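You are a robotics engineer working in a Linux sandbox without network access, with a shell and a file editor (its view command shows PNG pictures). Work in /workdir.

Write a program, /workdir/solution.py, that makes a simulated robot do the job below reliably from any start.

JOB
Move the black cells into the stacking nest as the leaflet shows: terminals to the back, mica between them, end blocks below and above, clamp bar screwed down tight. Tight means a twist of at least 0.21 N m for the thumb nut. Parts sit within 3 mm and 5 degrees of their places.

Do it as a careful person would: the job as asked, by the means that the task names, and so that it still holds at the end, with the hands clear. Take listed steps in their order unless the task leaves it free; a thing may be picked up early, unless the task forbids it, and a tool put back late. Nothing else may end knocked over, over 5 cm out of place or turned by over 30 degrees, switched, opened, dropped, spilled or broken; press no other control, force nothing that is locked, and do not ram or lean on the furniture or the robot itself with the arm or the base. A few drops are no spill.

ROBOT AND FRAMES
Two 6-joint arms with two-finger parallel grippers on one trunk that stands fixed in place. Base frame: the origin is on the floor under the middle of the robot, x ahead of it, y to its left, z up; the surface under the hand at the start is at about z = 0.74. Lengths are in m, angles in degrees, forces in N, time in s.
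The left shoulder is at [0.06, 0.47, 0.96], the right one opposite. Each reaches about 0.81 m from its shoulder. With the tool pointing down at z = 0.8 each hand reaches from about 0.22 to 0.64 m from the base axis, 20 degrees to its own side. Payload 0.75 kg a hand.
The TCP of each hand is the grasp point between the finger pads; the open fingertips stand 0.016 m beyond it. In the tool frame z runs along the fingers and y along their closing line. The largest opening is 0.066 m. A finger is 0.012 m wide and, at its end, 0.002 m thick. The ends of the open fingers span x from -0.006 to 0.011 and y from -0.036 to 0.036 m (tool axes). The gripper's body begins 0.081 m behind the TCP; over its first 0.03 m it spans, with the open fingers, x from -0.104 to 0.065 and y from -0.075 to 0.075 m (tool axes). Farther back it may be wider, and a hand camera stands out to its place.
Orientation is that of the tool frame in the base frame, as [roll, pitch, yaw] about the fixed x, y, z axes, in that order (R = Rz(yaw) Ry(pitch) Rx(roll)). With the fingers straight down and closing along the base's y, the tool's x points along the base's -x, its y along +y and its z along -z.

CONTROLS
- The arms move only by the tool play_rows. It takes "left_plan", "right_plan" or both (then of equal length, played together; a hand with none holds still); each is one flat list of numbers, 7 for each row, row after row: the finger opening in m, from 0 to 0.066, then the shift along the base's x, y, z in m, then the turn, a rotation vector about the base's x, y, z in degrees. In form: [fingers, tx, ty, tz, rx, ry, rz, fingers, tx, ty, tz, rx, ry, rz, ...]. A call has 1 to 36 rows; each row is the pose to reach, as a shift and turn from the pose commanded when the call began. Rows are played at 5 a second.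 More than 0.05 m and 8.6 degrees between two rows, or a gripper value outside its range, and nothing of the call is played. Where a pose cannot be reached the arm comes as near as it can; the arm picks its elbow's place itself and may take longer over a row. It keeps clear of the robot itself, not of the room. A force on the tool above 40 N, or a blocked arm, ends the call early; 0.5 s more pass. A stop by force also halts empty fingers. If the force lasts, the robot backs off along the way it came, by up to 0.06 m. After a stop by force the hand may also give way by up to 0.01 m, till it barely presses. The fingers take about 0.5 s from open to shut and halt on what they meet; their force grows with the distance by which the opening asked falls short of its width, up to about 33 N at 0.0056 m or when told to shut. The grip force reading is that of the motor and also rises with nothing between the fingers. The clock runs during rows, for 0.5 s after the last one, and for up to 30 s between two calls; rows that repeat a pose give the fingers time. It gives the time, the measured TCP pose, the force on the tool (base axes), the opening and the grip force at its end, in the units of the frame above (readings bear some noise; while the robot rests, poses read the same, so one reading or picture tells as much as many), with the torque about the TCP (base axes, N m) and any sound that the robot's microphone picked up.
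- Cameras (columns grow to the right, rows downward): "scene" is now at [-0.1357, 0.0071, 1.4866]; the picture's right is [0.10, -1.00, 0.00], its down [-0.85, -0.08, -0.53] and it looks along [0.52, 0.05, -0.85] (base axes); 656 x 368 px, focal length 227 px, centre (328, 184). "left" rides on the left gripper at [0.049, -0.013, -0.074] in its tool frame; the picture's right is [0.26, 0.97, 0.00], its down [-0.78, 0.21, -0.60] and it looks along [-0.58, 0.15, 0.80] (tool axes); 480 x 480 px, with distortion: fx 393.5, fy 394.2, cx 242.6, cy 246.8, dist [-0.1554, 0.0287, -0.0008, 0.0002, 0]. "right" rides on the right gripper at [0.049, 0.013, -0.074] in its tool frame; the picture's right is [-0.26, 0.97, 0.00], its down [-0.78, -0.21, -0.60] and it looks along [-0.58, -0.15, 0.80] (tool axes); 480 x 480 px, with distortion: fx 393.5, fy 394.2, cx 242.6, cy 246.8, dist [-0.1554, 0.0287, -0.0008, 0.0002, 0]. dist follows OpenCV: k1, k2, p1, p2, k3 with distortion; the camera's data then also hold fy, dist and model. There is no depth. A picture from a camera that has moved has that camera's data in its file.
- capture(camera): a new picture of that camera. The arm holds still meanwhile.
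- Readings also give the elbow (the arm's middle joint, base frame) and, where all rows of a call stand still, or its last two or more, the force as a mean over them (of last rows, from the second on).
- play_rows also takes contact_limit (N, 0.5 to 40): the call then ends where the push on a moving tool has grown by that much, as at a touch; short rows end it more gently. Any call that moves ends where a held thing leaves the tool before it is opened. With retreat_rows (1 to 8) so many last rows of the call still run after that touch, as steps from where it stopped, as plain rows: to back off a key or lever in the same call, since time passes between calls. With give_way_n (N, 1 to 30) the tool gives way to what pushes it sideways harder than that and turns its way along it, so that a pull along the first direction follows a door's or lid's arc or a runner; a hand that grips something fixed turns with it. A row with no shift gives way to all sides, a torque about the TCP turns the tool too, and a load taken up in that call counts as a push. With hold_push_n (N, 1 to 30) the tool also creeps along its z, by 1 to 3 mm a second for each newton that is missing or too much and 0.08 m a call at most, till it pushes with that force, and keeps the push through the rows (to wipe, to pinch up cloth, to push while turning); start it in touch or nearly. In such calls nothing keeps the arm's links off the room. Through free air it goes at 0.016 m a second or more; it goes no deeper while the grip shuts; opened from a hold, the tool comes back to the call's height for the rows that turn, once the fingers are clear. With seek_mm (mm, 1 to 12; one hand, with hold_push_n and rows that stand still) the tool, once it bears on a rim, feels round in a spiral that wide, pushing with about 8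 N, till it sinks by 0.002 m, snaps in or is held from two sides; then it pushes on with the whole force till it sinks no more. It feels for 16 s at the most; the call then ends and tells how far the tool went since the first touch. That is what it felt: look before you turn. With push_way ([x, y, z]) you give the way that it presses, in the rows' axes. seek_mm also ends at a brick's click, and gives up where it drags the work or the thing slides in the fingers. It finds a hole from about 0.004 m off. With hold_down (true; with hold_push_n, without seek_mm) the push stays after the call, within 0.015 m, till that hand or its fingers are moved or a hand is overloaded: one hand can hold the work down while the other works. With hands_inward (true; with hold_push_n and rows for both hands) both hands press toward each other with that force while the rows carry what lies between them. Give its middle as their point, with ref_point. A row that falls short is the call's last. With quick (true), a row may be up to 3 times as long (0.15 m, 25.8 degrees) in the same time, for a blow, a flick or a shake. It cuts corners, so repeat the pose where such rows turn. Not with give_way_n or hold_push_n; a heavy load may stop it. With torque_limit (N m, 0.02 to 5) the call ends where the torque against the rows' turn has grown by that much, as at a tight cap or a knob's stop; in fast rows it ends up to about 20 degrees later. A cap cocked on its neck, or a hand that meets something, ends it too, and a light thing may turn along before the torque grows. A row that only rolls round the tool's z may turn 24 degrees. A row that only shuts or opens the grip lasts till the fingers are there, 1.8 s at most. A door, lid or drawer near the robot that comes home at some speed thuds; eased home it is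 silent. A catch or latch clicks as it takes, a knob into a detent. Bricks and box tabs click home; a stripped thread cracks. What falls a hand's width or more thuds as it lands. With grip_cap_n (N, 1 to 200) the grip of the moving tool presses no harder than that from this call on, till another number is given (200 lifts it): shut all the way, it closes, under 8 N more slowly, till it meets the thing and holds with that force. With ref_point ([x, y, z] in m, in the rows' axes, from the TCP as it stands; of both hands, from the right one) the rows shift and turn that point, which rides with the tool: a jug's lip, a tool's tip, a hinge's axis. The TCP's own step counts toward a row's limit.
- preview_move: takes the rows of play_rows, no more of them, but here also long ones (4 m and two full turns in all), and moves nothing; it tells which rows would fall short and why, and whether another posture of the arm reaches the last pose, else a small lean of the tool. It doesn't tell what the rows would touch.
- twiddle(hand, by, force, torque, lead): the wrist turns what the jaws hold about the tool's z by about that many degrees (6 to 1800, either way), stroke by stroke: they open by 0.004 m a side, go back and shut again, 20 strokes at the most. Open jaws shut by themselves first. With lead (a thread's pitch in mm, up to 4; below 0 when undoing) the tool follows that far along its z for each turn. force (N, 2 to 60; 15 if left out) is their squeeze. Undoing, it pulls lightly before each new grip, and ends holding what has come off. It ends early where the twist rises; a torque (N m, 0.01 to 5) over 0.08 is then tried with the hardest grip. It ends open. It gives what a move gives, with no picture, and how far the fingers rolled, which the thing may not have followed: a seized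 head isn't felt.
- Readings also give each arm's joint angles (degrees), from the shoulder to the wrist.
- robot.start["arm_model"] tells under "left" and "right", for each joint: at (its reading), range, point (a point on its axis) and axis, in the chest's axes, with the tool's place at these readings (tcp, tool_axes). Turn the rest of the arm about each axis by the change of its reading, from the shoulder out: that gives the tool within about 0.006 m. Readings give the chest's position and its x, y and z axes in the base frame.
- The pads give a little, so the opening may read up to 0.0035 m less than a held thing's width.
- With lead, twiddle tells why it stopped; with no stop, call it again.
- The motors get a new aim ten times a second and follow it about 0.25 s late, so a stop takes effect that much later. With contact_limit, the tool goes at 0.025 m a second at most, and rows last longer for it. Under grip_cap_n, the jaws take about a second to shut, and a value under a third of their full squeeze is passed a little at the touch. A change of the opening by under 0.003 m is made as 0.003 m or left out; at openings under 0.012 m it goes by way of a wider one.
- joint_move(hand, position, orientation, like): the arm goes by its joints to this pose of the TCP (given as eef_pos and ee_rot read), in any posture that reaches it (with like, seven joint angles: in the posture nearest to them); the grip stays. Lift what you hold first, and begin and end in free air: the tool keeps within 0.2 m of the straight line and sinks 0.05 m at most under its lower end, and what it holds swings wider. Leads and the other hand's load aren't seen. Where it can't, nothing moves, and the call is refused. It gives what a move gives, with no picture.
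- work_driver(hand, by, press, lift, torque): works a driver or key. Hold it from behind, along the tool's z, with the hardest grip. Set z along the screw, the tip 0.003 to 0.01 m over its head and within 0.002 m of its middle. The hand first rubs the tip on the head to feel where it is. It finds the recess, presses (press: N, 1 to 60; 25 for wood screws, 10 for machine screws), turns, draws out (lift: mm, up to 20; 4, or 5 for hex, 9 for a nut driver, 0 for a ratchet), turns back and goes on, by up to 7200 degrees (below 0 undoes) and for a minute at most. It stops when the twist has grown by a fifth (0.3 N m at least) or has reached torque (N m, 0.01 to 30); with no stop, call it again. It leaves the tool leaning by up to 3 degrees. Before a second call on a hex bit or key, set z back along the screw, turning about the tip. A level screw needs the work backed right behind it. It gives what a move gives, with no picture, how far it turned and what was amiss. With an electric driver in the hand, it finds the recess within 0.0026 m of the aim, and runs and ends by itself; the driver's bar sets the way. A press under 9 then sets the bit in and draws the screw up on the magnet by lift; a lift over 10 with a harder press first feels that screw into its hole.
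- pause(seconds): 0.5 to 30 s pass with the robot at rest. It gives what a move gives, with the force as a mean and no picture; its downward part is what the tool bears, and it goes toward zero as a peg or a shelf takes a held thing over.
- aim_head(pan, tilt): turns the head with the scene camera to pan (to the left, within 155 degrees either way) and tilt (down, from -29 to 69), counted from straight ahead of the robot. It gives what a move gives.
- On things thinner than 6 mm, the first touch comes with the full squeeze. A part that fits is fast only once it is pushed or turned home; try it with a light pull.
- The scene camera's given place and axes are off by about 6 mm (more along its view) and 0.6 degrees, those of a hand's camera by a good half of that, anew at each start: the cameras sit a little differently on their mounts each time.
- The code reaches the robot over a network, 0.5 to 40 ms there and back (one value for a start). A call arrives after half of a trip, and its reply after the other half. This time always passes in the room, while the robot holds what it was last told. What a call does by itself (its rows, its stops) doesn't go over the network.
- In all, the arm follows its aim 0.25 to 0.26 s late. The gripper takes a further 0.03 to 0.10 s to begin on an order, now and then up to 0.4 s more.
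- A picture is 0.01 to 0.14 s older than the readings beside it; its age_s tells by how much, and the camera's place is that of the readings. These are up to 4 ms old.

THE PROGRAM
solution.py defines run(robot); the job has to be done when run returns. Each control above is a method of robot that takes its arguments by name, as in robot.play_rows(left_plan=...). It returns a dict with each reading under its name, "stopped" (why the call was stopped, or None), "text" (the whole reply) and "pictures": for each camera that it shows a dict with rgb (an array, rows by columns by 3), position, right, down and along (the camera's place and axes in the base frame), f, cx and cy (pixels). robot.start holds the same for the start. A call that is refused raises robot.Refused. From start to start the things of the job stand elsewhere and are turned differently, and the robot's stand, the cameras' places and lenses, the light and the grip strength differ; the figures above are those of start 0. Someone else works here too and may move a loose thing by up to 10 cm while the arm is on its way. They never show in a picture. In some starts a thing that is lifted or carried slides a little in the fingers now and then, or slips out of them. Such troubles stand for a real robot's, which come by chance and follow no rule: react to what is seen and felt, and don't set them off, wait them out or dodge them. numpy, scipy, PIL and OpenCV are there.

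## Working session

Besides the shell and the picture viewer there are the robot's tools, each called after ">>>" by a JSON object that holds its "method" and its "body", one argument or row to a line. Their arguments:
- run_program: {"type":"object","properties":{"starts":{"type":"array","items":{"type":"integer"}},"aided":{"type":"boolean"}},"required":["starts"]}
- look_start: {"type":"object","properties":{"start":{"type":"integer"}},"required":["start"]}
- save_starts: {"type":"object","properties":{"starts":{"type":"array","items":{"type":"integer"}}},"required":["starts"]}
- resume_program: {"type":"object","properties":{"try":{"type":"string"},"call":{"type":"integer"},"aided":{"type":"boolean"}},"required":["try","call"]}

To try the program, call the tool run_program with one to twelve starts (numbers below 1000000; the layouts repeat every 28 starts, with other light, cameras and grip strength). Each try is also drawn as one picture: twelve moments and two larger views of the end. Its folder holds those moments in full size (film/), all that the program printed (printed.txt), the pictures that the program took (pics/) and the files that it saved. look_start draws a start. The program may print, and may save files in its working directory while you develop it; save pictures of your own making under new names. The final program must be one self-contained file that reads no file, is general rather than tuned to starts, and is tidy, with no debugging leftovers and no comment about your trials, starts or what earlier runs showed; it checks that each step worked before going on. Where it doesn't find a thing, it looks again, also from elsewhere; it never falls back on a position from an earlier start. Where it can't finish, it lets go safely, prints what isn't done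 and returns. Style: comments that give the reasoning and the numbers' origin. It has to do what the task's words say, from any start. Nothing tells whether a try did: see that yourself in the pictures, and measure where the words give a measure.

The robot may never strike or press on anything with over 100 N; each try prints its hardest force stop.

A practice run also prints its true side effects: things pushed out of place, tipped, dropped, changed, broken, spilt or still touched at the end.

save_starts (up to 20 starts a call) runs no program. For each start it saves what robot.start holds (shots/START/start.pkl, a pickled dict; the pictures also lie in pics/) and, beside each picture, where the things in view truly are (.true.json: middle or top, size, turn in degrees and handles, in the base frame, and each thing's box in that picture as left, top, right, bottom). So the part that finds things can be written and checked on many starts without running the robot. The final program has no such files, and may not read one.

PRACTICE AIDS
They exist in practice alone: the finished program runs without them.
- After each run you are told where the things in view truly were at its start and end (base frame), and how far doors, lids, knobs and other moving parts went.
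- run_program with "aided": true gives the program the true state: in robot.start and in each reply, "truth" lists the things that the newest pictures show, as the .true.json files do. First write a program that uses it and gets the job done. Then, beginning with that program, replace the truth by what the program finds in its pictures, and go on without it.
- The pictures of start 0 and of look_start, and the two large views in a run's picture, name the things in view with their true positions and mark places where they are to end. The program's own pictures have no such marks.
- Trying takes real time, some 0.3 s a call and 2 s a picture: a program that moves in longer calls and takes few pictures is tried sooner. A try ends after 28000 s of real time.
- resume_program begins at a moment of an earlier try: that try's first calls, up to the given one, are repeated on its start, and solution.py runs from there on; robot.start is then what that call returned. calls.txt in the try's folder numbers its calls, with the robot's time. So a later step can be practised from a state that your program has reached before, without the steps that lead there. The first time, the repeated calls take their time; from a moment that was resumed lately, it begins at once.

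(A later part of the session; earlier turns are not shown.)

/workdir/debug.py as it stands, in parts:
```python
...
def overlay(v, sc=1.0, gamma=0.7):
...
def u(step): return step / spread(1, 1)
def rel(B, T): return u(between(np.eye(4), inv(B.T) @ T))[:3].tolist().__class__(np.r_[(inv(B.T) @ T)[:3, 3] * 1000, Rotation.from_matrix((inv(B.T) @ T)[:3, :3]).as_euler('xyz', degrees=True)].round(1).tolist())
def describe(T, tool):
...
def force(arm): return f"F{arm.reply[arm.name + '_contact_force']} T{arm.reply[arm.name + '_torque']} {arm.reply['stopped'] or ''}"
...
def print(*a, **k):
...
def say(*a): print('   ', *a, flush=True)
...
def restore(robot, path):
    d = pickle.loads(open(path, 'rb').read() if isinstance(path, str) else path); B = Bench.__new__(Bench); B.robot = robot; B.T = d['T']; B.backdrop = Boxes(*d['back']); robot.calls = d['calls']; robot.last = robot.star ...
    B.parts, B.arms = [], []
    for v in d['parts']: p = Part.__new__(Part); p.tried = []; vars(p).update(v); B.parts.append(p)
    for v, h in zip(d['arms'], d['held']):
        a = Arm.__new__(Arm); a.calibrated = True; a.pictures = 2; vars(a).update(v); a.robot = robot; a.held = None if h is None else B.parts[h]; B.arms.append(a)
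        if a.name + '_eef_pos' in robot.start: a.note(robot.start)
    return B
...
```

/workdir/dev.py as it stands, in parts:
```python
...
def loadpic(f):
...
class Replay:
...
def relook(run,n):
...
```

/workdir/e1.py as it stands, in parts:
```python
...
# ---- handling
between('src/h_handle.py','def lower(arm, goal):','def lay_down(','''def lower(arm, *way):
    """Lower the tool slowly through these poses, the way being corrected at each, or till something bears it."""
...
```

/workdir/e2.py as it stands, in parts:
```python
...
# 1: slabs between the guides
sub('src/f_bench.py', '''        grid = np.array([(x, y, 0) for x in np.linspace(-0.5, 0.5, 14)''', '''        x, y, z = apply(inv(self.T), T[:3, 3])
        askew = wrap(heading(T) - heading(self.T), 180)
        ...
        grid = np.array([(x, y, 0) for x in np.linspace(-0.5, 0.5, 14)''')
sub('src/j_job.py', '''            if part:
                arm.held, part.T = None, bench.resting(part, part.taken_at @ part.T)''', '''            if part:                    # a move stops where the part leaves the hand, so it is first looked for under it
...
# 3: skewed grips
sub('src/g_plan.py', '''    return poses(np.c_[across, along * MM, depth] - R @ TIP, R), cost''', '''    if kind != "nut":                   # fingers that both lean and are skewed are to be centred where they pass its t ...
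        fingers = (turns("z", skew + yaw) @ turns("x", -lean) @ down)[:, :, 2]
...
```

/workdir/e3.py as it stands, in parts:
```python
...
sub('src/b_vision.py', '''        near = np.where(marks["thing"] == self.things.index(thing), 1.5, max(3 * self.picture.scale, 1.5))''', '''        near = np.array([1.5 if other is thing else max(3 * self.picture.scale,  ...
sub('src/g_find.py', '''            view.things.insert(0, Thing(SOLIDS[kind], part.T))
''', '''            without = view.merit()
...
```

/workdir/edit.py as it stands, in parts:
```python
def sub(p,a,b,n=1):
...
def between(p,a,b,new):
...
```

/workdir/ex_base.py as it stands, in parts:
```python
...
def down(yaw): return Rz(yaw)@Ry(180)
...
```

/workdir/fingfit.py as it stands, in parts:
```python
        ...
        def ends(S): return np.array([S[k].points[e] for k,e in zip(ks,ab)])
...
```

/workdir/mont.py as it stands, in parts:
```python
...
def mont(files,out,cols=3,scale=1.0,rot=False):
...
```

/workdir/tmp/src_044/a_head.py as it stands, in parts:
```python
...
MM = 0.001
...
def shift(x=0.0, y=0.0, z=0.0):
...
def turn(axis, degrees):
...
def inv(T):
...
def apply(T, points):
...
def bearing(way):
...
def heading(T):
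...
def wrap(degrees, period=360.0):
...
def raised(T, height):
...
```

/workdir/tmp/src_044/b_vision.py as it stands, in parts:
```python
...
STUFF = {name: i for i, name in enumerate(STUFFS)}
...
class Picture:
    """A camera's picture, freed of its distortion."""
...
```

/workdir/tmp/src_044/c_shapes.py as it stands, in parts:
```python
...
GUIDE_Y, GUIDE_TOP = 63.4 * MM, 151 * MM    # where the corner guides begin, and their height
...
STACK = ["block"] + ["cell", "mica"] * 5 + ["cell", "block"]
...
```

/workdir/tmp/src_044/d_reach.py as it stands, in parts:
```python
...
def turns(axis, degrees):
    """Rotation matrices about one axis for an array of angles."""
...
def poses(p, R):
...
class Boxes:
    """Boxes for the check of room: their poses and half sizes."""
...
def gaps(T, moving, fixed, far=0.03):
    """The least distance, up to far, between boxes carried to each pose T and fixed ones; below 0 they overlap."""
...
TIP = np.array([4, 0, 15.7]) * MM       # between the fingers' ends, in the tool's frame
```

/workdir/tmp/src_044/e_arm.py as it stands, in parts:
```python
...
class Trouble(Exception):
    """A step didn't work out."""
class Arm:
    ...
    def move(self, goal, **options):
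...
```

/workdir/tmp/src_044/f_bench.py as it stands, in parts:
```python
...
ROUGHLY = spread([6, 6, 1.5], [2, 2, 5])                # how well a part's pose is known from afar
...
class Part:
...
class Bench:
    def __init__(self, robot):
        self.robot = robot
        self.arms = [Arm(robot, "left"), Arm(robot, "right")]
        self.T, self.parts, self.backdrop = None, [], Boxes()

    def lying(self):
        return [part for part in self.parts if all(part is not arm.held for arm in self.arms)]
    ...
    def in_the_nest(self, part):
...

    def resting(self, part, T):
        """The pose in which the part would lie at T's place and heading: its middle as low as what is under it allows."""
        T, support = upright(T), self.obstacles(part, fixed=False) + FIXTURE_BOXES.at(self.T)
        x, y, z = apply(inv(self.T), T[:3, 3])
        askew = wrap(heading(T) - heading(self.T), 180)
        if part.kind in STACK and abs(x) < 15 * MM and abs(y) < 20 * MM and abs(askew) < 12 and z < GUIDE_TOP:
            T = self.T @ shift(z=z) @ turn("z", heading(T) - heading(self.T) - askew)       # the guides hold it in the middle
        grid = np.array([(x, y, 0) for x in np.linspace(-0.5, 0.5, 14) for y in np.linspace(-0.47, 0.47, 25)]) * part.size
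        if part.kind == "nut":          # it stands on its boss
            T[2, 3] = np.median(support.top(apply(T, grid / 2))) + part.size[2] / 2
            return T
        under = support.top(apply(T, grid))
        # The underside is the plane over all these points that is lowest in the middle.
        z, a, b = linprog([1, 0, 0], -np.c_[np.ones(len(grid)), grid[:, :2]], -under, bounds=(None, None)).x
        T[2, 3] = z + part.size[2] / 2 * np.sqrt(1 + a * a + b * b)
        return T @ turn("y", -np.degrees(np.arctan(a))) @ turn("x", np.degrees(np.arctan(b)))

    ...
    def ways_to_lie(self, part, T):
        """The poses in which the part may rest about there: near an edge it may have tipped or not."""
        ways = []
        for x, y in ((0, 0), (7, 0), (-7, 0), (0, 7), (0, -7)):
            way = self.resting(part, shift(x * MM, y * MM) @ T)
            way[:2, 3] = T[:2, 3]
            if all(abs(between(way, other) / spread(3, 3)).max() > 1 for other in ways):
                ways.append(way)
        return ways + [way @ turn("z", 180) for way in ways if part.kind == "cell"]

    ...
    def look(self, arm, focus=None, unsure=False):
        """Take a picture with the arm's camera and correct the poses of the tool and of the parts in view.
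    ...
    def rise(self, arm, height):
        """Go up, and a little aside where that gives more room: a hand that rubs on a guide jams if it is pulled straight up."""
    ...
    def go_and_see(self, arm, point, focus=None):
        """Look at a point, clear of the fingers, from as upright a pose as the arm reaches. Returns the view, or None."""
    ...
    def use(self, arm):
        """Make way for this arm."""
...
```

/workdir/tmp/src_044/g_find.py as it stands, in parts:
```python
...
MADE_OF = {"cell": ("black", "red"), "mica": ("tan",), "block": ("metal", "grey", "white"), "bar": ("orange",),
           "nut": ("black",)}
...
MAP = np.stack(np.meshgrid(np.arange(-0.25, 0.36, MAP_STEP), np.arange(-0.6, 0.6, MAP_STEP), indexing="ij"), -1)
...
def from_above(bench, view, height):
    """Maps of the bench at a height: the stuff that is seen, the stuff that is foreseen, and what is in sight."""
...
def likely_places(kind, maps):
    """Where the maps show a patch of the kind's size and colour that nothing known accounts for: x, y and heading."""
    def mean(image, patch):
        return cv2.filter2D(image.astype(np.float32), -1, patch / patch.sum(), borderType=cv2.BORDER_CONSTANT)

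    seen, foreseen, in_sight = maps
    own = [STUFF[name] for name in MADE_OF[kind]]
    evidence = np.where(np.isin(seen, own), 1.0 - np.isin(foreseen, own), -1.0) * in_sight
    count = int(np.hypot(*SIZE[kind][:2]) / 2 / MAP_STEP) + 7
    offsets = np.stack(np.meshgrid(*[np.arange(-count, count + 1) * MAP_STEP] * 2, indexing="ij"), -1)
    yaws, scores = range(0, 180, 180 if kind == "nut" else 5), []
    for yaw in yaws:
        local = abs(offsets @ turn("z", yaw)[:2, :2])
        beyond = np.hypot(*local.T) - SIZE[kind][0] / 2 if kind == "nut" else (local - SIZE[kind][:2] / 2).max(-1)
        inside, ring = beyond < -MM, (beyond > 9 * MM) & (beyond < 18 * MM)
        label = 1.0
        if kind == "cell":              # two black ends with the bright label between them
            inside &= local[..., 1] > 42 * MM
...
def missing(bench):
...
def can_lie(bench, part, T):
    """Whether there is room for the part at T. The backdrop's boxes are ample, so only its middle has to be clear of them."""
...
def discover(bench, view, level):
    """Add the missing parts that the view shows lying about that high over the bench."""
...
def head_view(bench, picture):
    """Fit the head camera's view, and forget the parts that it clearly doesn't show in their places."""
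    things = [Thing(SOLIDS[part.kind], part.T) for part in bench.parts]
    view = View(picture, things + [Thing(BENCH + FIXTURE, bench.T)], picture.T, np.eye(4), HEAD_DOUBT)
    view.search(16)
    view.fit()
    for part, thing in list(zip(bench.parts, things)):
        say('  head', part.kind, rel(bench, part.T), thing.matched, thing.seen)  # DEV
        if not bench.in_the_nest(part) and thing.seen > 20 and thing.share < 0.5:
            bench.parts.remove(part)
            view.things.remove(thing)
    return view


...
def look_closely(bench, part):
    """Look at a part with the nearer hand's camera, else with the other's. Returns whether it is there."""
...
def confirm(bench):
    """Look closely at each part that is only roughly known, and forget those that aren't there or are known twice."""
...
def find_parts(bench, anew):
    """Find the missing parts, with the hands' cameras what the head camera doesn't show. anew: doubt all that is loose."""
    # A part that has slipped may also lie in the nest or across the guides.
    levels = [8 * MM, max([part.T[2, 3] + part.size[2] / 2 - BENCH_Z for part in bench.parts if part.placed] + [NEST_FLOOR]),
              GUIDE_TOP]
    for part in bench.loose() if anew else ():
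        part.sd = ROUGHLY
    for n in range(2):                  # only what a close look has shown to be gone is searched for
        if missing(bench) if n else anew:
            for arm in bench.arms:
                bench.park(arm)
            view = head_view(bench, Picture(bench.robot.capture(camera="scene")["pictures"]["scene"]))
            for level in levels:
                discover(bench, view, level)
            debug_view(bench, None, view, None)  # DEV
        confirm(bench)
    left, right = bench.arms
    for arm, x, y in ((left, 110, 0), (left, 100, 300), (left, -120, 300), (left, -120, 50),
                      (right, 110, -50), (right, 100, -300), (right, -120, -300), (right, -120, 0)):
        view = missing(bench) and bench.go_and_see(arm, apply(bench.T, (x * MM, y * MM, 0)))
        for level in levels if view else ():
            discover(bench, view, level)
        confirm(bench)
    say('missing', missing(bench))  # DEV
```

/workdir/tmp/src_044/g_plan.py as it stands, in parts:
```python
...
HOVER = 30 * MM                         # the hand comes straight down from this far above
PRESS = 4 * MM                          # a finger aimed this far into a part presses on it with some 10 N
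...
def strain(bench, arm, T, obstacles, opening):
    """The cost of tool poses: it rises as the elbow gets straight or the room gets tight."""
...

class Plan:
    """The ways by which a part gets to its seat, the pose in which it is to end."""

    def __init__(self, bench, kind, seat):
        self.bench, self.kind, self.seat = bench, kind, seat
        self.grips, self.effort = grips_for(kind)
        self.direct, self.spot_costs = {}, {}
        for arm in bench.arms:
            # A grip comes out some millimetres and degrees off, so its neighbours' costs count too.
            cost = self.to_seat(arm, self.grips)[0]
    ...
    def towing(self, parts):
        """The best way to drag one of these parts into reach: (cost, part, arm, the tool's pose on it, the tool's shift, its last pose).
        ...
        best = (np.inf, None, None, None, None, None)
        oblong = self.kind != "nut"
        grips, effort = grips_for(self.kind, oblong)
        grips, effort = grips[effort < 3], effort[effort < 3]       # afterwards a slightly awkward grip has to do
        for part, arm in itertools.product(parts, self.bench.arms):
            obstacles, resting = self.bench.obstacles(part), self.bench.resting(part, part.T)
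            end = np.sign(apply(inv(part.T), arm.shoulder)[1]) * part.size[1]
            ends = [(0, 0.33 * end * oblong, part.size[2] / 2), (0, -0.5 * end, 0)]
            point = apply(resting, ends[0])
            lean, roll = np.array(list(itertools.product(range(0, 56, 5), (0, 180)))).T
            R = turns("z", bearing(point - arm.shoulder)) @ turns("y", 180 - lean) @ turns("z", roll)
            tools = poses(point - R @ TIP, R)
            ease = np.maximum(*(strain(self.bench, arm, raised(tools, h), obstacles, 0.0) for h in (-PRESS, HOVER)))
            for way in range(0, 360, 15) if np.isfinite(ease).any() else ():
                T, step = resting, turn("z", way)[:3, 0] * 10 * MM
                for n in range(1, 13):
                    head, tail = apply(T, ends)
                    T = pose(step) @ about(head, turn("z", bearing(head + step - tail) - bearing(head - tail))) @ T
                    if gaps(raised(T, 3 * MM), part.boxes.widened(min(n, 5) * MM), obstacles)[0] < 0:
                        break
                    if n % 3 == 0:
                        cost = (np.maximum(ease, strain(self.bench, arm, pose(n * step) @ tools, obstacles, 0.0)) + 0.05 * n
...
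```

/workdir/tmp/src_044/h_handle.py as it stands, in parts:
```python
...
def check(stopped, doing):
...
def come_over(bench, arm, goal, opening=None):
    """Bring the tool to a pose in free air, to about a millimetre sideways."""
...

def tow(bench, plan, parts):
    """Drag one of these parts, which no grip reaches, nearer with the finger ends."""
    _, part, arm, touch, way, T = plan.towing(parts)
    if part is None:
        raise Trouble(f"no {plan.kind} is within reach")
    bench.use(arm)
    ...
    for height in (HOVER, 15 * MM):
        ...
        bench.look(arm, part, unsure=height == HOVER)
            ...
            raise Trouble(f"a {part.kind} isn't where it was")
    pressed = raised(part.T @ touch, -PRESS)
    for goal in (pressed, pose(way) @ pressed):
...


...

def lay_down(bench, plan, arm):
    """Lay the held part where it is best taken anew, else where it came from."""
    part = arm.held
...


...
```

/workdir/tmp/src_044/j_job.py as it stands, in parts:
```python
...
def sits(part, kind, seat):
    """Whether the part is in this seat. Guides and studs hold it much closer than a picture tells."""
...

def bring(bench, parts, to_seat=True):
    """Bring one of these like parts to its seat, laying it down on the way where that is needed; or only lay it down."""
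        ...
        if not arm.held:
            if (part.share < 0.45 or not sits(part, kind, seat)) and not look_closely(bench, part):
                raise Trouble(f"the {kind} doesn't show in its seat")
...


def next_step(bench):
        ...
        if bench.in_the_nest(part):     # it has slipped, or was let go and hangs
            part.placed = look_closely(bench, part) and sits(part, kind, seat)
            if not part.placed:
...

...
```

```bash
cd /workdir; cat t19.py; cat > t20.py <<'E'
exec(open('dev.py').read())
B=restore(Replay(None),'runs/044_start178/ck339.pkl')
pic=Picture(loadpic('runs/044_start178/pics/341_scene.png'))
v=head_view(B,pic)
seen,fore,ins=from_above(B,v,0.026)
i,j=np.unravel_index(np.linalg.norm(MAP-(-0.1846,-0.0899),axis=-1).argmin(),MAP.shape[:2])
print(seen[i-10:i+10,j-10:j+10]); print(ins[i-10:i+10,j-10:j+10].astype(int))
print(list(likely_places('nut',(seen,fore,ins))))
np.set_printoptions(precision=2)
print(pic.colour[232:245,397:411,0]); print(pic.colour[232:245,397:411,1])
print(STUFF)
green = (pic.colour[..., 1] < -0.45) & (abs(pic.colour[..., 2] - 0.2) < 0.4) & (pic.colour[..., 0] > 4.3)
print(np.median(pic.colour[green], 0))
E
python t20.py | grep -v "head "
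```

```text
from dev import *
import io, contextlib
runs=sorted(glob.glob('runs/039_*')+glob.glob('runs/041_*'))[int(sys.argv[1])::2]
for run in runs:
    pics=[p for p in sorted(glob.glob(run+'/pics/*scene.png'),key=lambda p:int(os.path.basename(p).split('_')[0])) if '/000_' not in p]
    picture=Picture(loadpic(pics[0]))
    B=Bench.__new__(Bench); B.arms=[]; B.parts=[]; B.backdrop=Boxes()
    out=io.StringIO()
    with contextlib.redirect_stdout(out):
        B.T=find_fixture(picture); view=head_view(B,picture)
        for _ in range(2):
            print('PASS')
            B.parts, view.things = [], view.fit().things[-1:]
            B.backdrop=find_backdrop(B,view); discover(B,view,8*MM)
    print(run,missing(B)); kind=None; row=[]
    for l in out.getvalue().split('PASS')[2].splitlines():
        w=l.split()
        if w and w[0]=='candidate': kind=w[1]
        if w and w[0]=='fit': row.append(f'{kind[0:2]} {w[1]}/{w[2]} g{w[-2]}{"" if w[-1]=="True" else "X"}')
    print('   ',' | '.join(row),flush=True)
[[1 1 1 1 1 1 1 1 1 1 1 1 1 1 1 1 1 1 1 1]
 [1 1 1 1 1 1 1 1 1 1 1 1 1 1 1 1 1 1 1 1]
 [1 1 1 1 1 1 1 1 1 1 5 5 5 5 5 5 1 1 1 1]
 [1 1 1 1 1 1 1 1 1 5 5 5 5 5 5 5 5 1 1 1]
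 [1 1 1 1 1 1 1 1 7 7 7 7 7 7 5 5 1 1 1 1]
 [1 1 1 1 1 1 1 7 7 7 7 7 7 7 5 5 5 1 1 1]
 [1 1 1 1 1 1 1 7 7 7 5 5 7 7 7 5 5 1 1 1]
 [1 1 1 1 1 1 1 7 7 7 5 5 5 7 7 5 5 1 1 1]
 [1 1 1 1 1 1 1 7 7 7 5 5 5 7 7 5 5 1 1 1]
 [1 1 1 1 1 1 1 1 7 7 5 5 7 7 7 7 1 1 1 1]
 [1 1 1 1 1 1 1 7 7 5 5 7 7 7 7 1 1 1 1 1]
 [1 1 1 1 1 1 1 1 7 7 7 7 7 7 7 1 1 1 1 1]
 [1 1 1 1 1 1 1 1 1 7 7 7 7 7 1 1 1 1 1 1]
 [1 1 1 1 1 1 1 1 1 1 1 1 1 1 1 1 1 1 1 1]
 [1 1 1 1 1 1 1 1 1 1 1 1 1 1 1 1 1 1 1 1]
 [1 1 1 1 1 1 1 1 1 1 1 1 1 1 1 1 1 1 1 1]
 [1 1 1 1 1 1 1 1 1 1 1 1 1 1 1 1 1 1 1 1]
 [1 1 1 1 1 1 1 5 5 5 5 5 5 5 7 7 7 7 7 7]
 [1 1 1 1 1 1 1 5 5 5 5 5 5 5 7 7 7 7 7 7]
 [1 1 1 1 1 7 4 4 2 2 2 2 2 2 2 4 4 4 4 4]]
[[1 1 1 1 1 1 1 1 1 1 1 1 1 1 1 1 1 1 1 1]
 [1 1 1 1 1 1 1 1 1 1 1 1 1 1 1 1 1 1 1 1]
 [1 1 1 1 1 1 1 1 1 1 1 1 1 1 1 1 1 1 1 1]
 [1 1 1 1 1 1 1 1 1 1 1 1 1 1 1 1 1 1 1 1]
 [1 1 1 1 1 1 1 1 1 1 1 1 1 1 1 1 1 1 1 1]
 [1 1 1 1 1 1 1 1 1 1 1 1 1 1 1 1 1 1 1 1]
 [1 1 1 1 1 1 1 1 1 1 1 1 1 1 1 1 1 1 1 1]
 [1 1 1 1 1 1 1 1 1 1 1 1 1 1 1 1 1 1 1 1]
 [1 1 1 1 1 1 1 1 1 1 1 1 1 1 1 1 1 1 1 1]
 [1 1 1 1 1 1 1 1 1 1 1 1 1 1 1 1 1 1 1 1]
 [1 1 1 1 1 1 1 1 1 1 1 1 1 1 1 1 1 1 1 1]
 [1 1 1 1 1 1 1 1 1 1 1 1 1 1 1 1 1 1 1 1]
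 [1 1 1 1 1 1 1 1 1 1 1 1 1 1 1 1 1 1 1 1]
 [1 1 1 1 1 1 1 1 1 1 1 1 1 1 1 1 1 1 1 1]
 [1 1 1 1 1 1 1 1 1 1 1 1 1 1 1 1 1 1 1 1]
 [1 1 1 1 1 1 1 1 1 1 1 1 1 1 1 1 1 1 1 1]
 [1 1 1 1 1 1 1 1 1 1 1 1 1 1 1 1 1 1 1 1]
 [1 1 1 1 1 1 1 1 1 1 1 1 1 1 1 1 1 1 1 1]
 [1 1 1 1 1 1 1 1 1 1 1 1 1 1 1 1 1 1 1 1]
 [1 1 1 1 1 1 1 1 1 1 1 1 1 1 1 1 1 1 1 1]]
      candidate nut [-13.  84.] 0 0.55
      candidate nut [ 305. -408.] 0 0.32
      candidate nut [ 50. 396.] 0 0.24
      candidate nut [11. 84.] 0 0.21
      candidate nut [ 50. 444.] 0 0.2
[(np.float64(-0.01299999999999979), np.float64(0.08400000000000063), np.int64(0)), (np.float64(0.3050000000000005), np.float64(-0.4079999999999998), np.int64(0)), (np.float64(0.050000000000000266), np.float64(0.3960000000000009), np.int64(0)), (np.float64(0.011000000000000232), np.float64(0.08400000000000063), np.int64(0)), (np.float64(0.050000000000000266), np.float64(0.44400000000000095), np.int64(0))]
[[4.9  4.92 4.92 4.92 4.89 4.88 4.85 4.84 4.87 4.9  4.92 4.92 4.92 4.92]
 [4.89 4.93 4.91 4.82 4.74 4.71 4.72 4.7  4.72 4.77 4.81 4.84 4.89 4.92]
 [4.86 4.94 4.89 4.71 4.63 4.64 4.65 4.6  4.61 4.66 4.68 4.74 4.87 4.92]
 [4.8  4.86 4.77 4.6  4.61 4.65 4.56 4.44 4.47 4.63 4.64 4.69 4.85 4.92]
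 [4.71 4.62 4.48 4.46 4.6  4.6  4.25 3.9  4.12 4.57 4.66 4.68 4.82 4.9 ]
 [4.59 4.29 4.12 4.35 4.57 4.58 4.25 3.9  4.1  4.56 4.67 4.68 4.79 4.89]
 [4.49 4.11 3.96 4.3  4.57 4.66 4.61 4.5  4.48 4.64 4.68 4.68 4.78 4.9 ]
 [4.43 4.12 3.92 4.18 4.52 4.69 4.72 4.68 4.68 4.72 4.7  4.71 4.83 4.92]
 [4.42 4.17 3.92 3.94 4.22 4.48 4.59 4.63 4.69 4.72 4.63 4.64 4.82 4.93]
 [4.47 4.27 4.05 3.91 3.91 4.09 4.31 4.44 4.5  4.45 4.34 4.48 4.76 4.89]
 [4.59 4.44 4.26 4.09 3.89 3.77 3.89 4.   4.   4.01 4.27 4.61 4.83 4.9 ]
 [4.72 4.62 4.5  4.35 4.11 3.88 3.82 3.9  4.   4.24 4.61 4.81 4.89 4.92]
 [4.83 4.79 4.78 4.71 4.53 4.32 4.26 4.39 4.54 4.71 4.86 4.9  4.91 4.93]]
[[-0.9  -0.86 -0.81 -0.72 -0.65 -0.6  -0.6  -0.6  -0.65 -0.75 -0.81 -0.87 -0.91 -0.94]
 [-0.88 -0.81 -0.73 -0.6  -0.48 -0.41 -0.4  -0.4  -0.46 -0.58 -0.69 -0.78 -0.85 -0.9 ]
 [-0.85 -0.73 -0.61 -0.46 -0.3  -0.23 -0.22 -0.2  -0.23 -0.35 -0.52 -0.69 -0.78 -0.87]
 [-0.83 -0.67 -0.51 -0.32 -0.17 -0.15 -0.14 -0.1  -0.13 -0.21 -0.35 -0.57 -0.71 -0.83]
 [-0.82 -0.71 -0.53 -0.28 -0.14 -0.15 -0.16 -0.1  -0.11 -0.14 -0.22 -0.45 -0.66 -0.82]
 [-0.83 -0.83 -0.65 -0.32 -0.15 -0.13 -0.16 -0.11 -0.11 -0.1  -0.17 -0.37 -0.63 -0.82]
 [-0.86 -0.9  -0.71 -0.36 -0.19 -0.14 -0.12 -0.09 -0.08 -0.08 -0.16 -0.37 -0.65 -0.83]
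 [-0.89 -0.91 -0.79 -0.44 -0.24 -0.19 -0.15 -0.09 -0.06 -0.06 -0.15 -0.4  -0.66 -0.84]
 [-0.89 -0.86 -0.83 -0.6  -0.38 -0.28 -0.19 -0.11 -0.08 -0.09 -0.2  -0.49 -0.7  -0.84]
 [-0.89 -0.83 -0.8  -0.73 -0.64 -0.47 -0.3  -0.2  -0.18 -0.22 -0.42 -0.7  -0.79 -0.86]
 [-0.88 -0.8  -0.79 -0.77 -0.78 -0.82 -0.67 -0.56 -0.6  -0.71 -0.79 -0.82 -0.83 -0.9 ]
 [-0.89 -0.83 -0.81 -0.81 -0.83 -0.98 -1.05 -1.06 -1.09 -1.01 -0.86 -0.86 -0.9  -0.95]
 [-0.88 -0.85 -0.81 -0.79 -0.85 -0.98 -1.01 -0.97 -0.94 -0.9  -0.88 -0.94 -0.98 -0.99]]
{'unknown': 0, 'green': 1, 'orange': 2, 'bore': 3, 'tan': 4, 'black': 5, 'finger': 6, 'grey': 7, 'metal': 8, 'white': 9, 'red': 10}
[ 4.91 -0.96  0.18]
```

```bash
cd /workdir; cat src/e_arm.py; cat ex36.py; cat edit.py; cat build.sh
```

```text
# ---------------------------------------------------------------------------
# An arm: where it truly is, and how to bring it somewhere in spite of friction.
# ---------------------------------------------------------------------------
class Trouble(Exception):
    """A step didn't work out."""


class Arm:
    # The true angles (degrees) and the shoulder's place (m) differ from the readings by a part
    # that lasts through a start and one that changes with posture and load: their spreads.
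    LASTING = np.r_[1.0, 1.5, 2.0, 3.0, 3.0, 4.0, 12 * MM, 12 * MM, 8 * MM]
    CHANGING = np.r_[0.15, 0.3, 0.4, 0.7, 0.7, 0.7, np.full(3, 1 * MM)]
    STILL = np.array([0.04, 0.12, 0.2, 0.15, 0.2, 0.15])    # a joint this near to its goal is left alone

    def __init__(self, robot, name):
        self.robot, self.name = robot, name
        self.side = 1 if name == "left" else -1
        self.shoulder = np.array([0.06, 0.47 * self.side, 0.96])
        self.error = np.zeros(18)
        self.doubt = np.diag(np.r_[self.LASTING, self.CHANGING] ** 2)
        # Friction and weight keep each joint off its aim: in row 0 when it has turned backward,
        # in row 1 when forward. These are learnt: slowly for all postures, quickly for the present one.
        self.usual_lag = np.array([[0.15, 0.45, 0.75, 0.15, 0.15, 0.2], [-0.15, 0.1, 0.0, -0.2, -0.2, -0.1]])
        self.local_lag = np.zeros((2, 6))
        self.note(robot.start)
        self.anchor(np.full(6, -1))
        self.q_looked = self.q
        self.asked = self.opening
        self.told_mount = inv(self.read) @ Picture(robot.start["pictures"][name]).T
        self.mount, self.calibrated, self.pictures = self.told_mount, False, 0
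        self.held, self.parked = None, False

    def note(self, reply):
        self.reply = reply
        self.read = pose(reply[self.name + "_eef_pos"],
                         Rotation.from_euler("xyz", reply[self.name + "_ee_rot"], degrees=True).as_matrix())
        self.q = backward(self.shoulder, self.read)[0]
        self.opening = reply[self.name + "_opening"]
        self.borne = reply[self.name + "_contact_force"][2]     # how hard something holds the tool up

    def note_picture(self, picture):
        """Take the readings from the camera's given pose, as the arm creeps on a little after a call's reply.

        The camera's given place on the tool is a mean, because each pair of readings bears some noise."""
        self.pictures += 1
        step = between(self.told_mount, inv(self.read) @ picture.T)
        self.told_mount = nudged(self.told_mount, step / min(self.pictures, 20))
        self.read = picture.T @ inv(self.told_mount)
        self.q = backward(self.shoulder, self.read)[0]

    def links(self, q, error=None):
        error = self.error[:9] + self.error[9:] if error is None else error
        return forward(self.shoulder + error[6:], q + error[:6])

    @property
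    def tool(self):
        """The tool's true pose, as well as it is known."""
        return self.links(self.q)[0][0]

    def angles(self, T, straightest=0.0):
        """The readings at which the tool truly is at these poses."""
        error = self.error[:9] + self.error[9:]
        return backward(self.shoulder + error[6:], T, straightest + error[2]) - error[:6]

    def expect(self):
        """The covariance of the tool's true pose before a new picture, and its slopes by the errors."""
        kept = 0.985 * np.exp(-np.linalg.norm(self.q - self.q_looked) / 100)
        keep = np.r_[np.ones(9), np.full(9, kept)]
        self.error, self.q_looked = self.error * keep, self.q
        self.doubt = self.doubt * np.outer(keep, keep) + np.diag(np.r_[np.zeros(9), (1 - kept ** 2) * self.CHANGING ** 2])
        error, here = self.error[:9] + self.error[9:], self.tool
        slopes = np.array([between(here, self.links(self.q, error + 1e-3 * d)[0][0]) / 1e-3 for d in np.eye(9)]).T
        slopes = np.c_[slopes, slopes]
        return slopes @ self.doubt @ slopes.T, slopes

    def learn(self, view, slopes):
        """Correct the errors by the tool's pose as a picture gave it (a Kalman step)."""
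        gain = self.doubt @ slopes.T @ np.linalg.inv(view.doubt)
        for _ in range(2):
            self.error = self.error + gain @ between(self.tool, view.tool)
        self.doubt = self.doubt - gain @ (view.doubt - view.doubt_left) @ gain.T

    def lengths(self, path, mm, degrees):
        """How many rows of that length the steps between rows of angles take."""
        tools = forward(self.shoulder, path)[0]
        steps = np.array([between(a, b) for a, b in zip(tools, tools[1:])]) / spread(mm, degrees)
        return np.maximum(np.linalg.norm(steps.reshape(-1, 2, 3), axis=2).max(1), abs(np.diff(path, axis=0)).max(1) / degrees)

    def play(self, aims, opening, **options):
        """Play rows of aimed angles, split where they are near the robot's limits. Returns why it stopped, or None."""
        path = np.vstack([self.aim, aims])
        lengths = self.lengths(path, 45, 8) / (3 if options.get("quick") else 1)
        aims = np.vstack([np.linspace(a, b, int(length) + 2)[1:] for a, b, length in zip(path, aims, lengths)])
        for some in np.array_split(aims, (len(aims) - 1) // 36 + 1):
            start = forward(self.shoulder, self.aim)[0][0]
            rows = [np.r_[np.clip(opening, 0, 0.066), between(start, T) / spread(1000, 1)] for T in forward(self.shoulder, some)[0]]
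            self.note(self.robot.play_rows(**{self.name + "_plan": np.ravel(rows).tolist()}, **options))
            self.aim, self.asked, self.parked = some[-1], opening, False
            if self.reply["stopped"]:
                return self.reply["stopped"]
        return None

    def lag(self, q, way):
        """Each joint's lag at these angles, after turning backward (0), forward (1) or in an unknown way (-1)."""
        tool = forward(self.shoulder, q * (0, 1, 1, 1, 1, 1))[0][0]
        load = np.sin(np.radians(q[1])) + 0.62 * np.sin(np.radians(q[1] + q[2])) + 0.2 * tool[0, 2]
        lags = self.usual_lag + self.local_lag
        lags[:, 1] += np.array([1.25, 0.3]) * load      # the shoulder's friction grows with the arm's leverage
        return np.where(way < 0, lags.mean(0), lags[way, np.arange(6)])

    def follow(self, path, opening=None, pace=1.0, free=True, **options):
        """Go through these rows of angles, easing in and out. free: nothing is expected to hold the tool back."""
        path = np.vstack([self.q, np.clip(path, LOWEST, HIGHEST)])
        done = np.r_[0, np.cumsum(self.lengths(path, 25 * pace, 7 * pace) + 1e-6)]
        count = int(np.ceil(done[-1] + min(2, done[-1])))
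        speed = np.minimum(np.minimum(np.arange(count) + 1, count - np.arange(count)), 3)
        goals = np.array([np.interp(np.cumsum(speed) / speed.sum() * done[-1], done, joint) for joint in path.T]).T
        self.local_lag *= np.exp(-(abs(np.diff(path, axis=0)).sum(0) / 5) ** 2)
        aims, aim, at, way = [], self.aim, self.q, np.full(6, -1)
        for goal in goals:
            moves = (abs(goal - at) > self.STILL) | ((way >= 0) & ((goal > at) == way))
            way = np.where(moves, goal > at, way)
            aim, at = np.where(moves, goal - self.lag(goal, way), aim), np.where(moves, goal, at)
            aims.append(aim)
        aims = np.maximum(aims + aims[-1:], LOWEST - 1)
        stopped = self.play(aims, self.asked if opening is None else opening, **options)
        if not stopped and abs(self.q - goals[-1]).max() > 12:
            stopped = "it fell short"
        LOG.append(dict(arm=self.name, goal=goals[-1], aim=self.aim, q=self.q, way=way, start=path[0], free=free, stopped=stopped, t=self.reply['t'], held=self.held and self.held.kind, force=self.reply[self.name+'_contact_force']))  # DEV
        if stopped:
            say('STOP', force(self))  # DEV
            self.anchor(way)
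        elif free or self.borne < 6:
            moved = np.flatnonzero(way >= 0)
            surprise = np.clip(self.q - self.aim - self.lag(self.q, way), -1, 1)[moved]
            self.usual_lag[way[moved], moved] += 0.2 * surprise * free
            self.local_lag[way[moved], moved] += 0.5 * surprise
        return stopped

    def anchor(self, way):
        """At the start and after a stop the robot's aim isn't known; a move by joints to the very spot sets it.

        High over the bench that move also turns the wrist back, should the robot have flipped it."""
        self.aim = np.clip(self.q - self.lag(self.q, way), LOWEST, HIGHEST)
        T = forward(self.shoulder, self.aim)[0][0]
        like = list(self.reply[self.name + "_joint angles"])
        if T[2, 3] > BENCH_Z + 0.22:
            like = like[:4] + self.aim[3:].tolist()
        try:
            self.note(self.robot.joint_move(hand=self.name, position=T[:3, 3].tolist(), like=like,
                                            orientation=Rotation.from_matrix(T[:3, :3]).as_euler("xyz", degrees=True).tolist()))
        except self.robot.Refused:      # then the aim is about where the arm stopped
            self.aim = self.q

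    def line(self, goal, start=None):
        """Rows of angles along the straight way to a true pose; where that is out of reach, the tool falls short."""
        start = self.tool if start is None else start
        step = between(start, goal)
        count = int(np.abs(step / spread(8, 3)).max()) + 1
        return self.angles([nudged(start, step * (i + 1) / count) for i in range(count)], LOWEST[2] + 1)

    def move(self, goal, **options):
        return self.follow(self.line(goal), **options)

    def settle(self, goal, within, **options):
        """Move, up to three times, until the tool is within these bounds of a true pose. Returns why it stopped, or None."""
        for _ in range(3):
            stopped = (abs(between(self.tool, goal)) > within).any() and self.move(goal, **options)
            if stopped:
                return stopped
        return None

    def fingers(self, opening, rows=2):
        if self.play(np.array([self.aim] * rows), opening):
            self.anchor(np.full(6, -1))
RESUME='/workdir/runs/041_start164/ck119.pkl'
def STOP(B): return sum(p.placed for p in B.parts) >= 6 or max(a.reply['t'] for a in B.arms) > 1000
Bench.__init__ = lambda s, r: None
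def sub(p,a,b,n=1):
    p='/workdir/'+p; s=open(p).read(); assert s.count(a)>=1,(p,a); assert n is None or s.count(a)==n,(p,a,s.count(a)); open(p,'w').write(s.replace(a,b))
def between(p,a,b,new):
    "replace from the start of a up to the start of b (None: end)"
    p='/workdir/'+p; s=open(p).read(); i=s.index(a); j=len(s) if b is None else s.index(b,i+1); open(p,'w').write(s[:i]+new+s[j:])
#!/bin/bash
cd /workdir; cat src/[a-z]_*.py debug.py "$@" > solution.py; python3 -m py_compile solution.py
```

```bash
cd /workdir; cat > e45.py <<'E'
from edit import *
sub('src/f_bench.py','''    def resting(self, part, T):''','''    def guided(self, part, T):
        """Whether the part is a slab that at about this pose is between the guides."""
        x, y, z = apply(inv(self.T), T[:3, 3])
        return (part.kind in STACK and abs(x) < 15 * MM and abs(y) < 20 * MM and z < GUIDE_TOP
                and abs(wrap(heading(T) - heading(self.T), 180)) < 12)

    def resting(self, part, T):''')
between('src/f_bench.py','''        x, y, z = apply(inv(self.T), T[:3, 3])
        askew''','''        grid = np''','''        if self.guided(part, T):        # the guides hold it in the middle
            T = self.T @ turn("z", 180 * round((heading(T) - heading(self.T)) / 180))
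''')
sub('src/f_bench.py','''        return ways + [way @ turn("z", 180)''','''        if self.guided(part, T):        # a corner may be caught on a guide's end liner, which takes a tilt of 33 degrees
            ways += [self.resting(part, T) @ shift(side * 4 * MM, 0, 14 * MM) @ turn("y", side * 33) for side in (-1, 1)]
        return ways + [way @ turn("z", 180)''')
sub('src/f_bench.py','''        self.T, self.parts, self.backdrop = None, [], Boxes()
''','''        self.T, self.parts, self.backdrop = None, [], Boxes()
        self.searches = 0
''')
# nuts with a sheen
sub('src/g_find.py','''    own = [STUFF[name] for name in MADE_OF[kind]]
''','''    own = [STUFF[name] for name in MADE_OF[kind]]
    if kind == "nut":                   # where its top mirrors a lamp it shows grey
        seen = np.where((seen == STUFF["grey"]) & (foreseen == STUFF["green"]), STUFF["black"], seen)
''')
sub('src/g_find.py','thing.seen > 20 and thing.share < 0.5:','thing.seen > 20 and thing.share < 0.4:')
between('src/g_find.py','''    left, right = bench.arms
    for arm, x, y in''',None,'''    left, right = bench.arms
    for arm, x, y in ((left, 110, 0), (left, 100, 300), (left, -120, 300), (left, -120, 50),
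                      (right, 110, -50), (right, 100, -300), (right, -120, -300), (right, -120, 0)):
        # Each search looks from a little elsewhere, as fingers and nest hide much.
        aside = turn("z", 137 * bench.searches)[:3, 0] * 50 * MM * (bench.searches > 0)
        view = missing(bench) and bench.go_and_see(arm, apply(bench.T, (x * MM, y * MM, 0)) + aside)
        for level in levels if view else ():
            discover(bench, view, level)
        confirm(bench)
    bench.searches += bool(missing(bench))
    count = sum(part.placed for part in bench.parts)
    if anew and count < len(STACK) and STACK[count] in missing(bench):      # in its seat a slab hardly stands out
        part = Part(STACK[count], None, ROUGHLY)
        part.T = bench.resting(part, bench.T)
        bench.parts.append(part)
        confirm(bench)
    say('missing', missing(bench))  # DEV
''')
# pokes
sub('src/g_plan.py','''class Plan:
''','''def pokes(bench, arm, point, obstacles):
    """The costs of pressing on a point with the shut fingers, and the tool's poses."""
    lean, roll = np.array(list(itertools.product(range(0, 56, 5), range(0, 360, 45)))).T
    R = turns("z", bearing(point - arm.shoulder)) @ turns("y", 180 - lean) @ turns("z", roll)
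    tools = poses(point - R @ TIP, R)
    cost = np.maximum(*(strain(bench, arm, raised(tools, h), obstacles, 0.0) for h in (-PRESS, HOVER)))
    return cost + 0.5 * (roll % 180 > 0), tools     # finger ends that lean sideways slide off more easily


class Plan:
''')
between('src/g_plan.py','''            point = apply(resting, ends[0])
''','''            for way in range(0, 360, 15) if''','''            ease, tools = pokes(self.bench, arm, apply(resting, ends[0]), obstacles)
''')
between('src/h_handle.py','def tow(','    pressed = raised','''def point_at(bench, arm, part, touch):
    """Bring the shut fingers close over a part; touch is the tool's pose on it, in the part's frame."""
    bench.use(arm)
    for height in (HOVER, 15 * MM):
        come_over(bench, arm, raised(part.T @ touch, height), 0.0)
        bench.look(arm, part, unsure=height == HOVER)
        if part.share < 0.45:
            raise Trouble(f"a {part.kind} isn't where it was")


def press_down(bench, part):
    """Press on the high side of a slab that hangs cocked between the guides, till it lies flat."""
    obstacles, flat = bench.obstacles(part), bench.resting(part, part.T)
    point = apply(part.T, part.size * (0.3 * np.sign(part.T[2, 0]), 0, 0.5))
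    cost, tool, arm = min(((cost + 0.3 * tool[2, 2], tool, arm) for arm in bench.arms
                           for cost, tool in zip(*pokes(bench, arm, point, obstacles))), key=lambda choice: choice[0])
    if cost == np.inf:
        raise Trouble(f"the {part.kind} hangs out of reach")
    say('press', cost, arm.name, describe(flat, tool), rel(bench, part.T))  # DEV
    point_at(bench, arm, part, inv(part.T) @ tool)
    for depth in np.arange(0, point[2] - flat[2, 3] - part.size[2] / 2, 3 * MM):
        goal = raised(tool, -depth)
        if arm.borne > 20 or strain(bench, arm, goal[None], obstacles, 0.0)[0] == np.inf:
            break
        check(arm.move(goal, pace=0.4, free=False), f"pressing on the {part.kind}")
        say('pressed', round(depth * 1000), u(between(goal, arm.tool)), force(arm))  # DEV
    part.T, part.sd = flat, ROUGHLY
    check(bench.rise(arm, max(bench.T[2, 3] + 0.2 - arm.tool[2, 3], 15 * MM)), "leaving a part")


def tow(bench, plan, parts):
    """Drag one of these parts, which no grip reaches, nearer with the finger ends."""
    _, part, arm, touch, way, T = plan.towing(parts)
    if part is None:
        raise Trouble(f"no {plan.kind} is within reach")
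    say('tow', _, describe(np.eye(4), touch), way * 1000, rel(bench, part.T), rel(bench, T))  # DEV
    point_at(bench, arm, part, touch)
''')
sub('src/j_job.py','''def bring(''','''def check_seat(bench, part, kind, seat):
    """Look whether a part in the nest is in this seat. If it only hangs cocked over it, it is pressed down."""
    for presses in range(3):
        if not look_closely(bench, part):
            raise Trouble(f"the {part.kind} doesn't show in the nest")
        right_way = part.kind == kind and (kind != "cell" or part.T[:3, 0] @ seat[:3, 0] > 0)
        if presses == 2 or not (right_way and bench.guided(part, part.T) and 0.2 < abs(part.T[2, 0]) < 0.8):
            return sits(part, kind, seat)
        press_down(bench, part)


def bring(''')
between('src/j_job.py','''            if (part.share < 0.45 or not sits''','''        else:
            lay_down''','''            part.placed = part.share > 0.45 and sits(part, kind, seat) or check_seat(bench, part, kind, seat)
''')
sub('src/j_job.py','look_closely(bench, part) and sits(part, kind, seat)','check_seat(bench, part, kind, seat)')
sub('debug.py',"B.parts, B.arms = [], []","B.parts, B.arms, B.searches = [], [], 0")
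E
python e45.py && cat > t20.py <<'E'
exec(open('dev.py').read())
VERBOSE=True
B,v=relook('044_start178',94)
for p in B.parts:
    if B.in_the_nest(p) and not p.placed: print(p.kind,rel(B,p.T),p.seen,p.share, gaps(p.T,p.boxes,B.obstacles(p,fixed=False)), can_lie(B,p,p.T))
a=overlay(v,1.5)
VERBOSE=False
ims=[a]
for n in (102,105):
    B,v=relook('044_start178',n)
    for level in (0.008,0.098): print('level',level); discover(B,v,level)
    print(missing(B)); ims.append(overlay(v,1.5))
mont(ims,'tmp/a.png',3,0.8)
B=restore(Replay(None),'runs/044_start178/ck339.pkl')
pic=Picture(loadpic('runs/044_start178/pics/341_scene.png'))
v=head_view(B,pic)
for level in (0.008,0.098): print('level',level); discover(B,v,level)
print(missing(B))
E
python t20.py | grep -v " head "
```

```text
         guess 30 66 752 [12.  -1.2  0.   0.3  0.3 -3.7]
         guess 35 61 801 [ -7.5   0.6  13.9  -0.5 -33.   -2.9]
         guess 52 77 817 [ 3.6  0.6 14.2  1.6 35.3 -3. ]
         guess 55 77 797 [ 9.4 -0.2  2.7  5.3 21.3 -1.5]
  look0 c315 right fix 454/552 d=[ 0.  -0.1 -0.5 -0.1  0.   0.1] | 74/78 d=[-1.2  0.2 -0.3  1.3  5.7 -3. ]
mica [2.3, 0.3, 113.2, 1.0, 36.4, -2.4] 78 0.891566265060241 [-0.] True
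  look1 c332 right fix 239/260 d=[ 0.2  0.2 -1.1  0.   0.2  0.1]
level 0.008
      candidate nut [242.   3.] 0 0.53
        fit 2 19 [249.1, 6.7, 9.0, -0.0, -0.0, 0.0] gain -21 False
      candidate nut [227.  60.] 0 0.5
        fit 3 28 [234.1, 66.2, 9.1, -0.0, 0.0, -0.0] gain -22 False
      candidate nut [32. 48.] 0 0.39
        fit 0 6 [30.7, 41.1, 107.6, 0.0, 0.0, 0.0] gain -8 True
      candidate nut [221. 132.] 0 0.24
        fit 4 29 [227.9, 139.6, 9.0, -0.0, 0.0, -0.0] gain -19 False
      candidate nut [308.  75.] 0 0.22
        fit 9 12 [315.2, 84.0, 9.0, -0.1, -0.0, 0.1] gain 6 False
level 0.098
      candidate mica [2. 3.] 170 0.29
        fit 43 43 [-3.5, -0.3, 99.6, 0.1, 1.9, 177.0] gain 104 False
['mica', 'nut']
  look2 c338 right fix 489/602 d=[-0.4 -0.1  0.3  0.3  0.4 -0. ]
level 0.008
      candidate nut [218. 195.] 0 0.74
        fit 1 22 [228.9, 201.9, 9.0, -0.0, 0.0, -0.0] gain -21 False
      candidate nut [224. 135.] 0 0.61
        fit 2 25 [235.1, 139.8, 9.0, -0.0, -0.0, -0.0] gain -21 False
      candidate nut [338.  54.] 0 0.51
        fit 1 1 [352.6, 54.7, 9.0, 0.0, 0.0, 0.0] gain 2 False
      candidate nut [-184.  -87.] 0 0.45
        fit 14 14 [-185.9, -90.8, 9.0, -0.1, 0.2, -0.1] gain 14 True
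level 0.098
['mica']
level 0.008
      candidate nut [-196.  -84.] 0 0.97
        fit 22 29 [-189.9, -87.6, 9.1, 0.0, -0.0, 0.0] gain 15 True
level 0.098
['mica']
```

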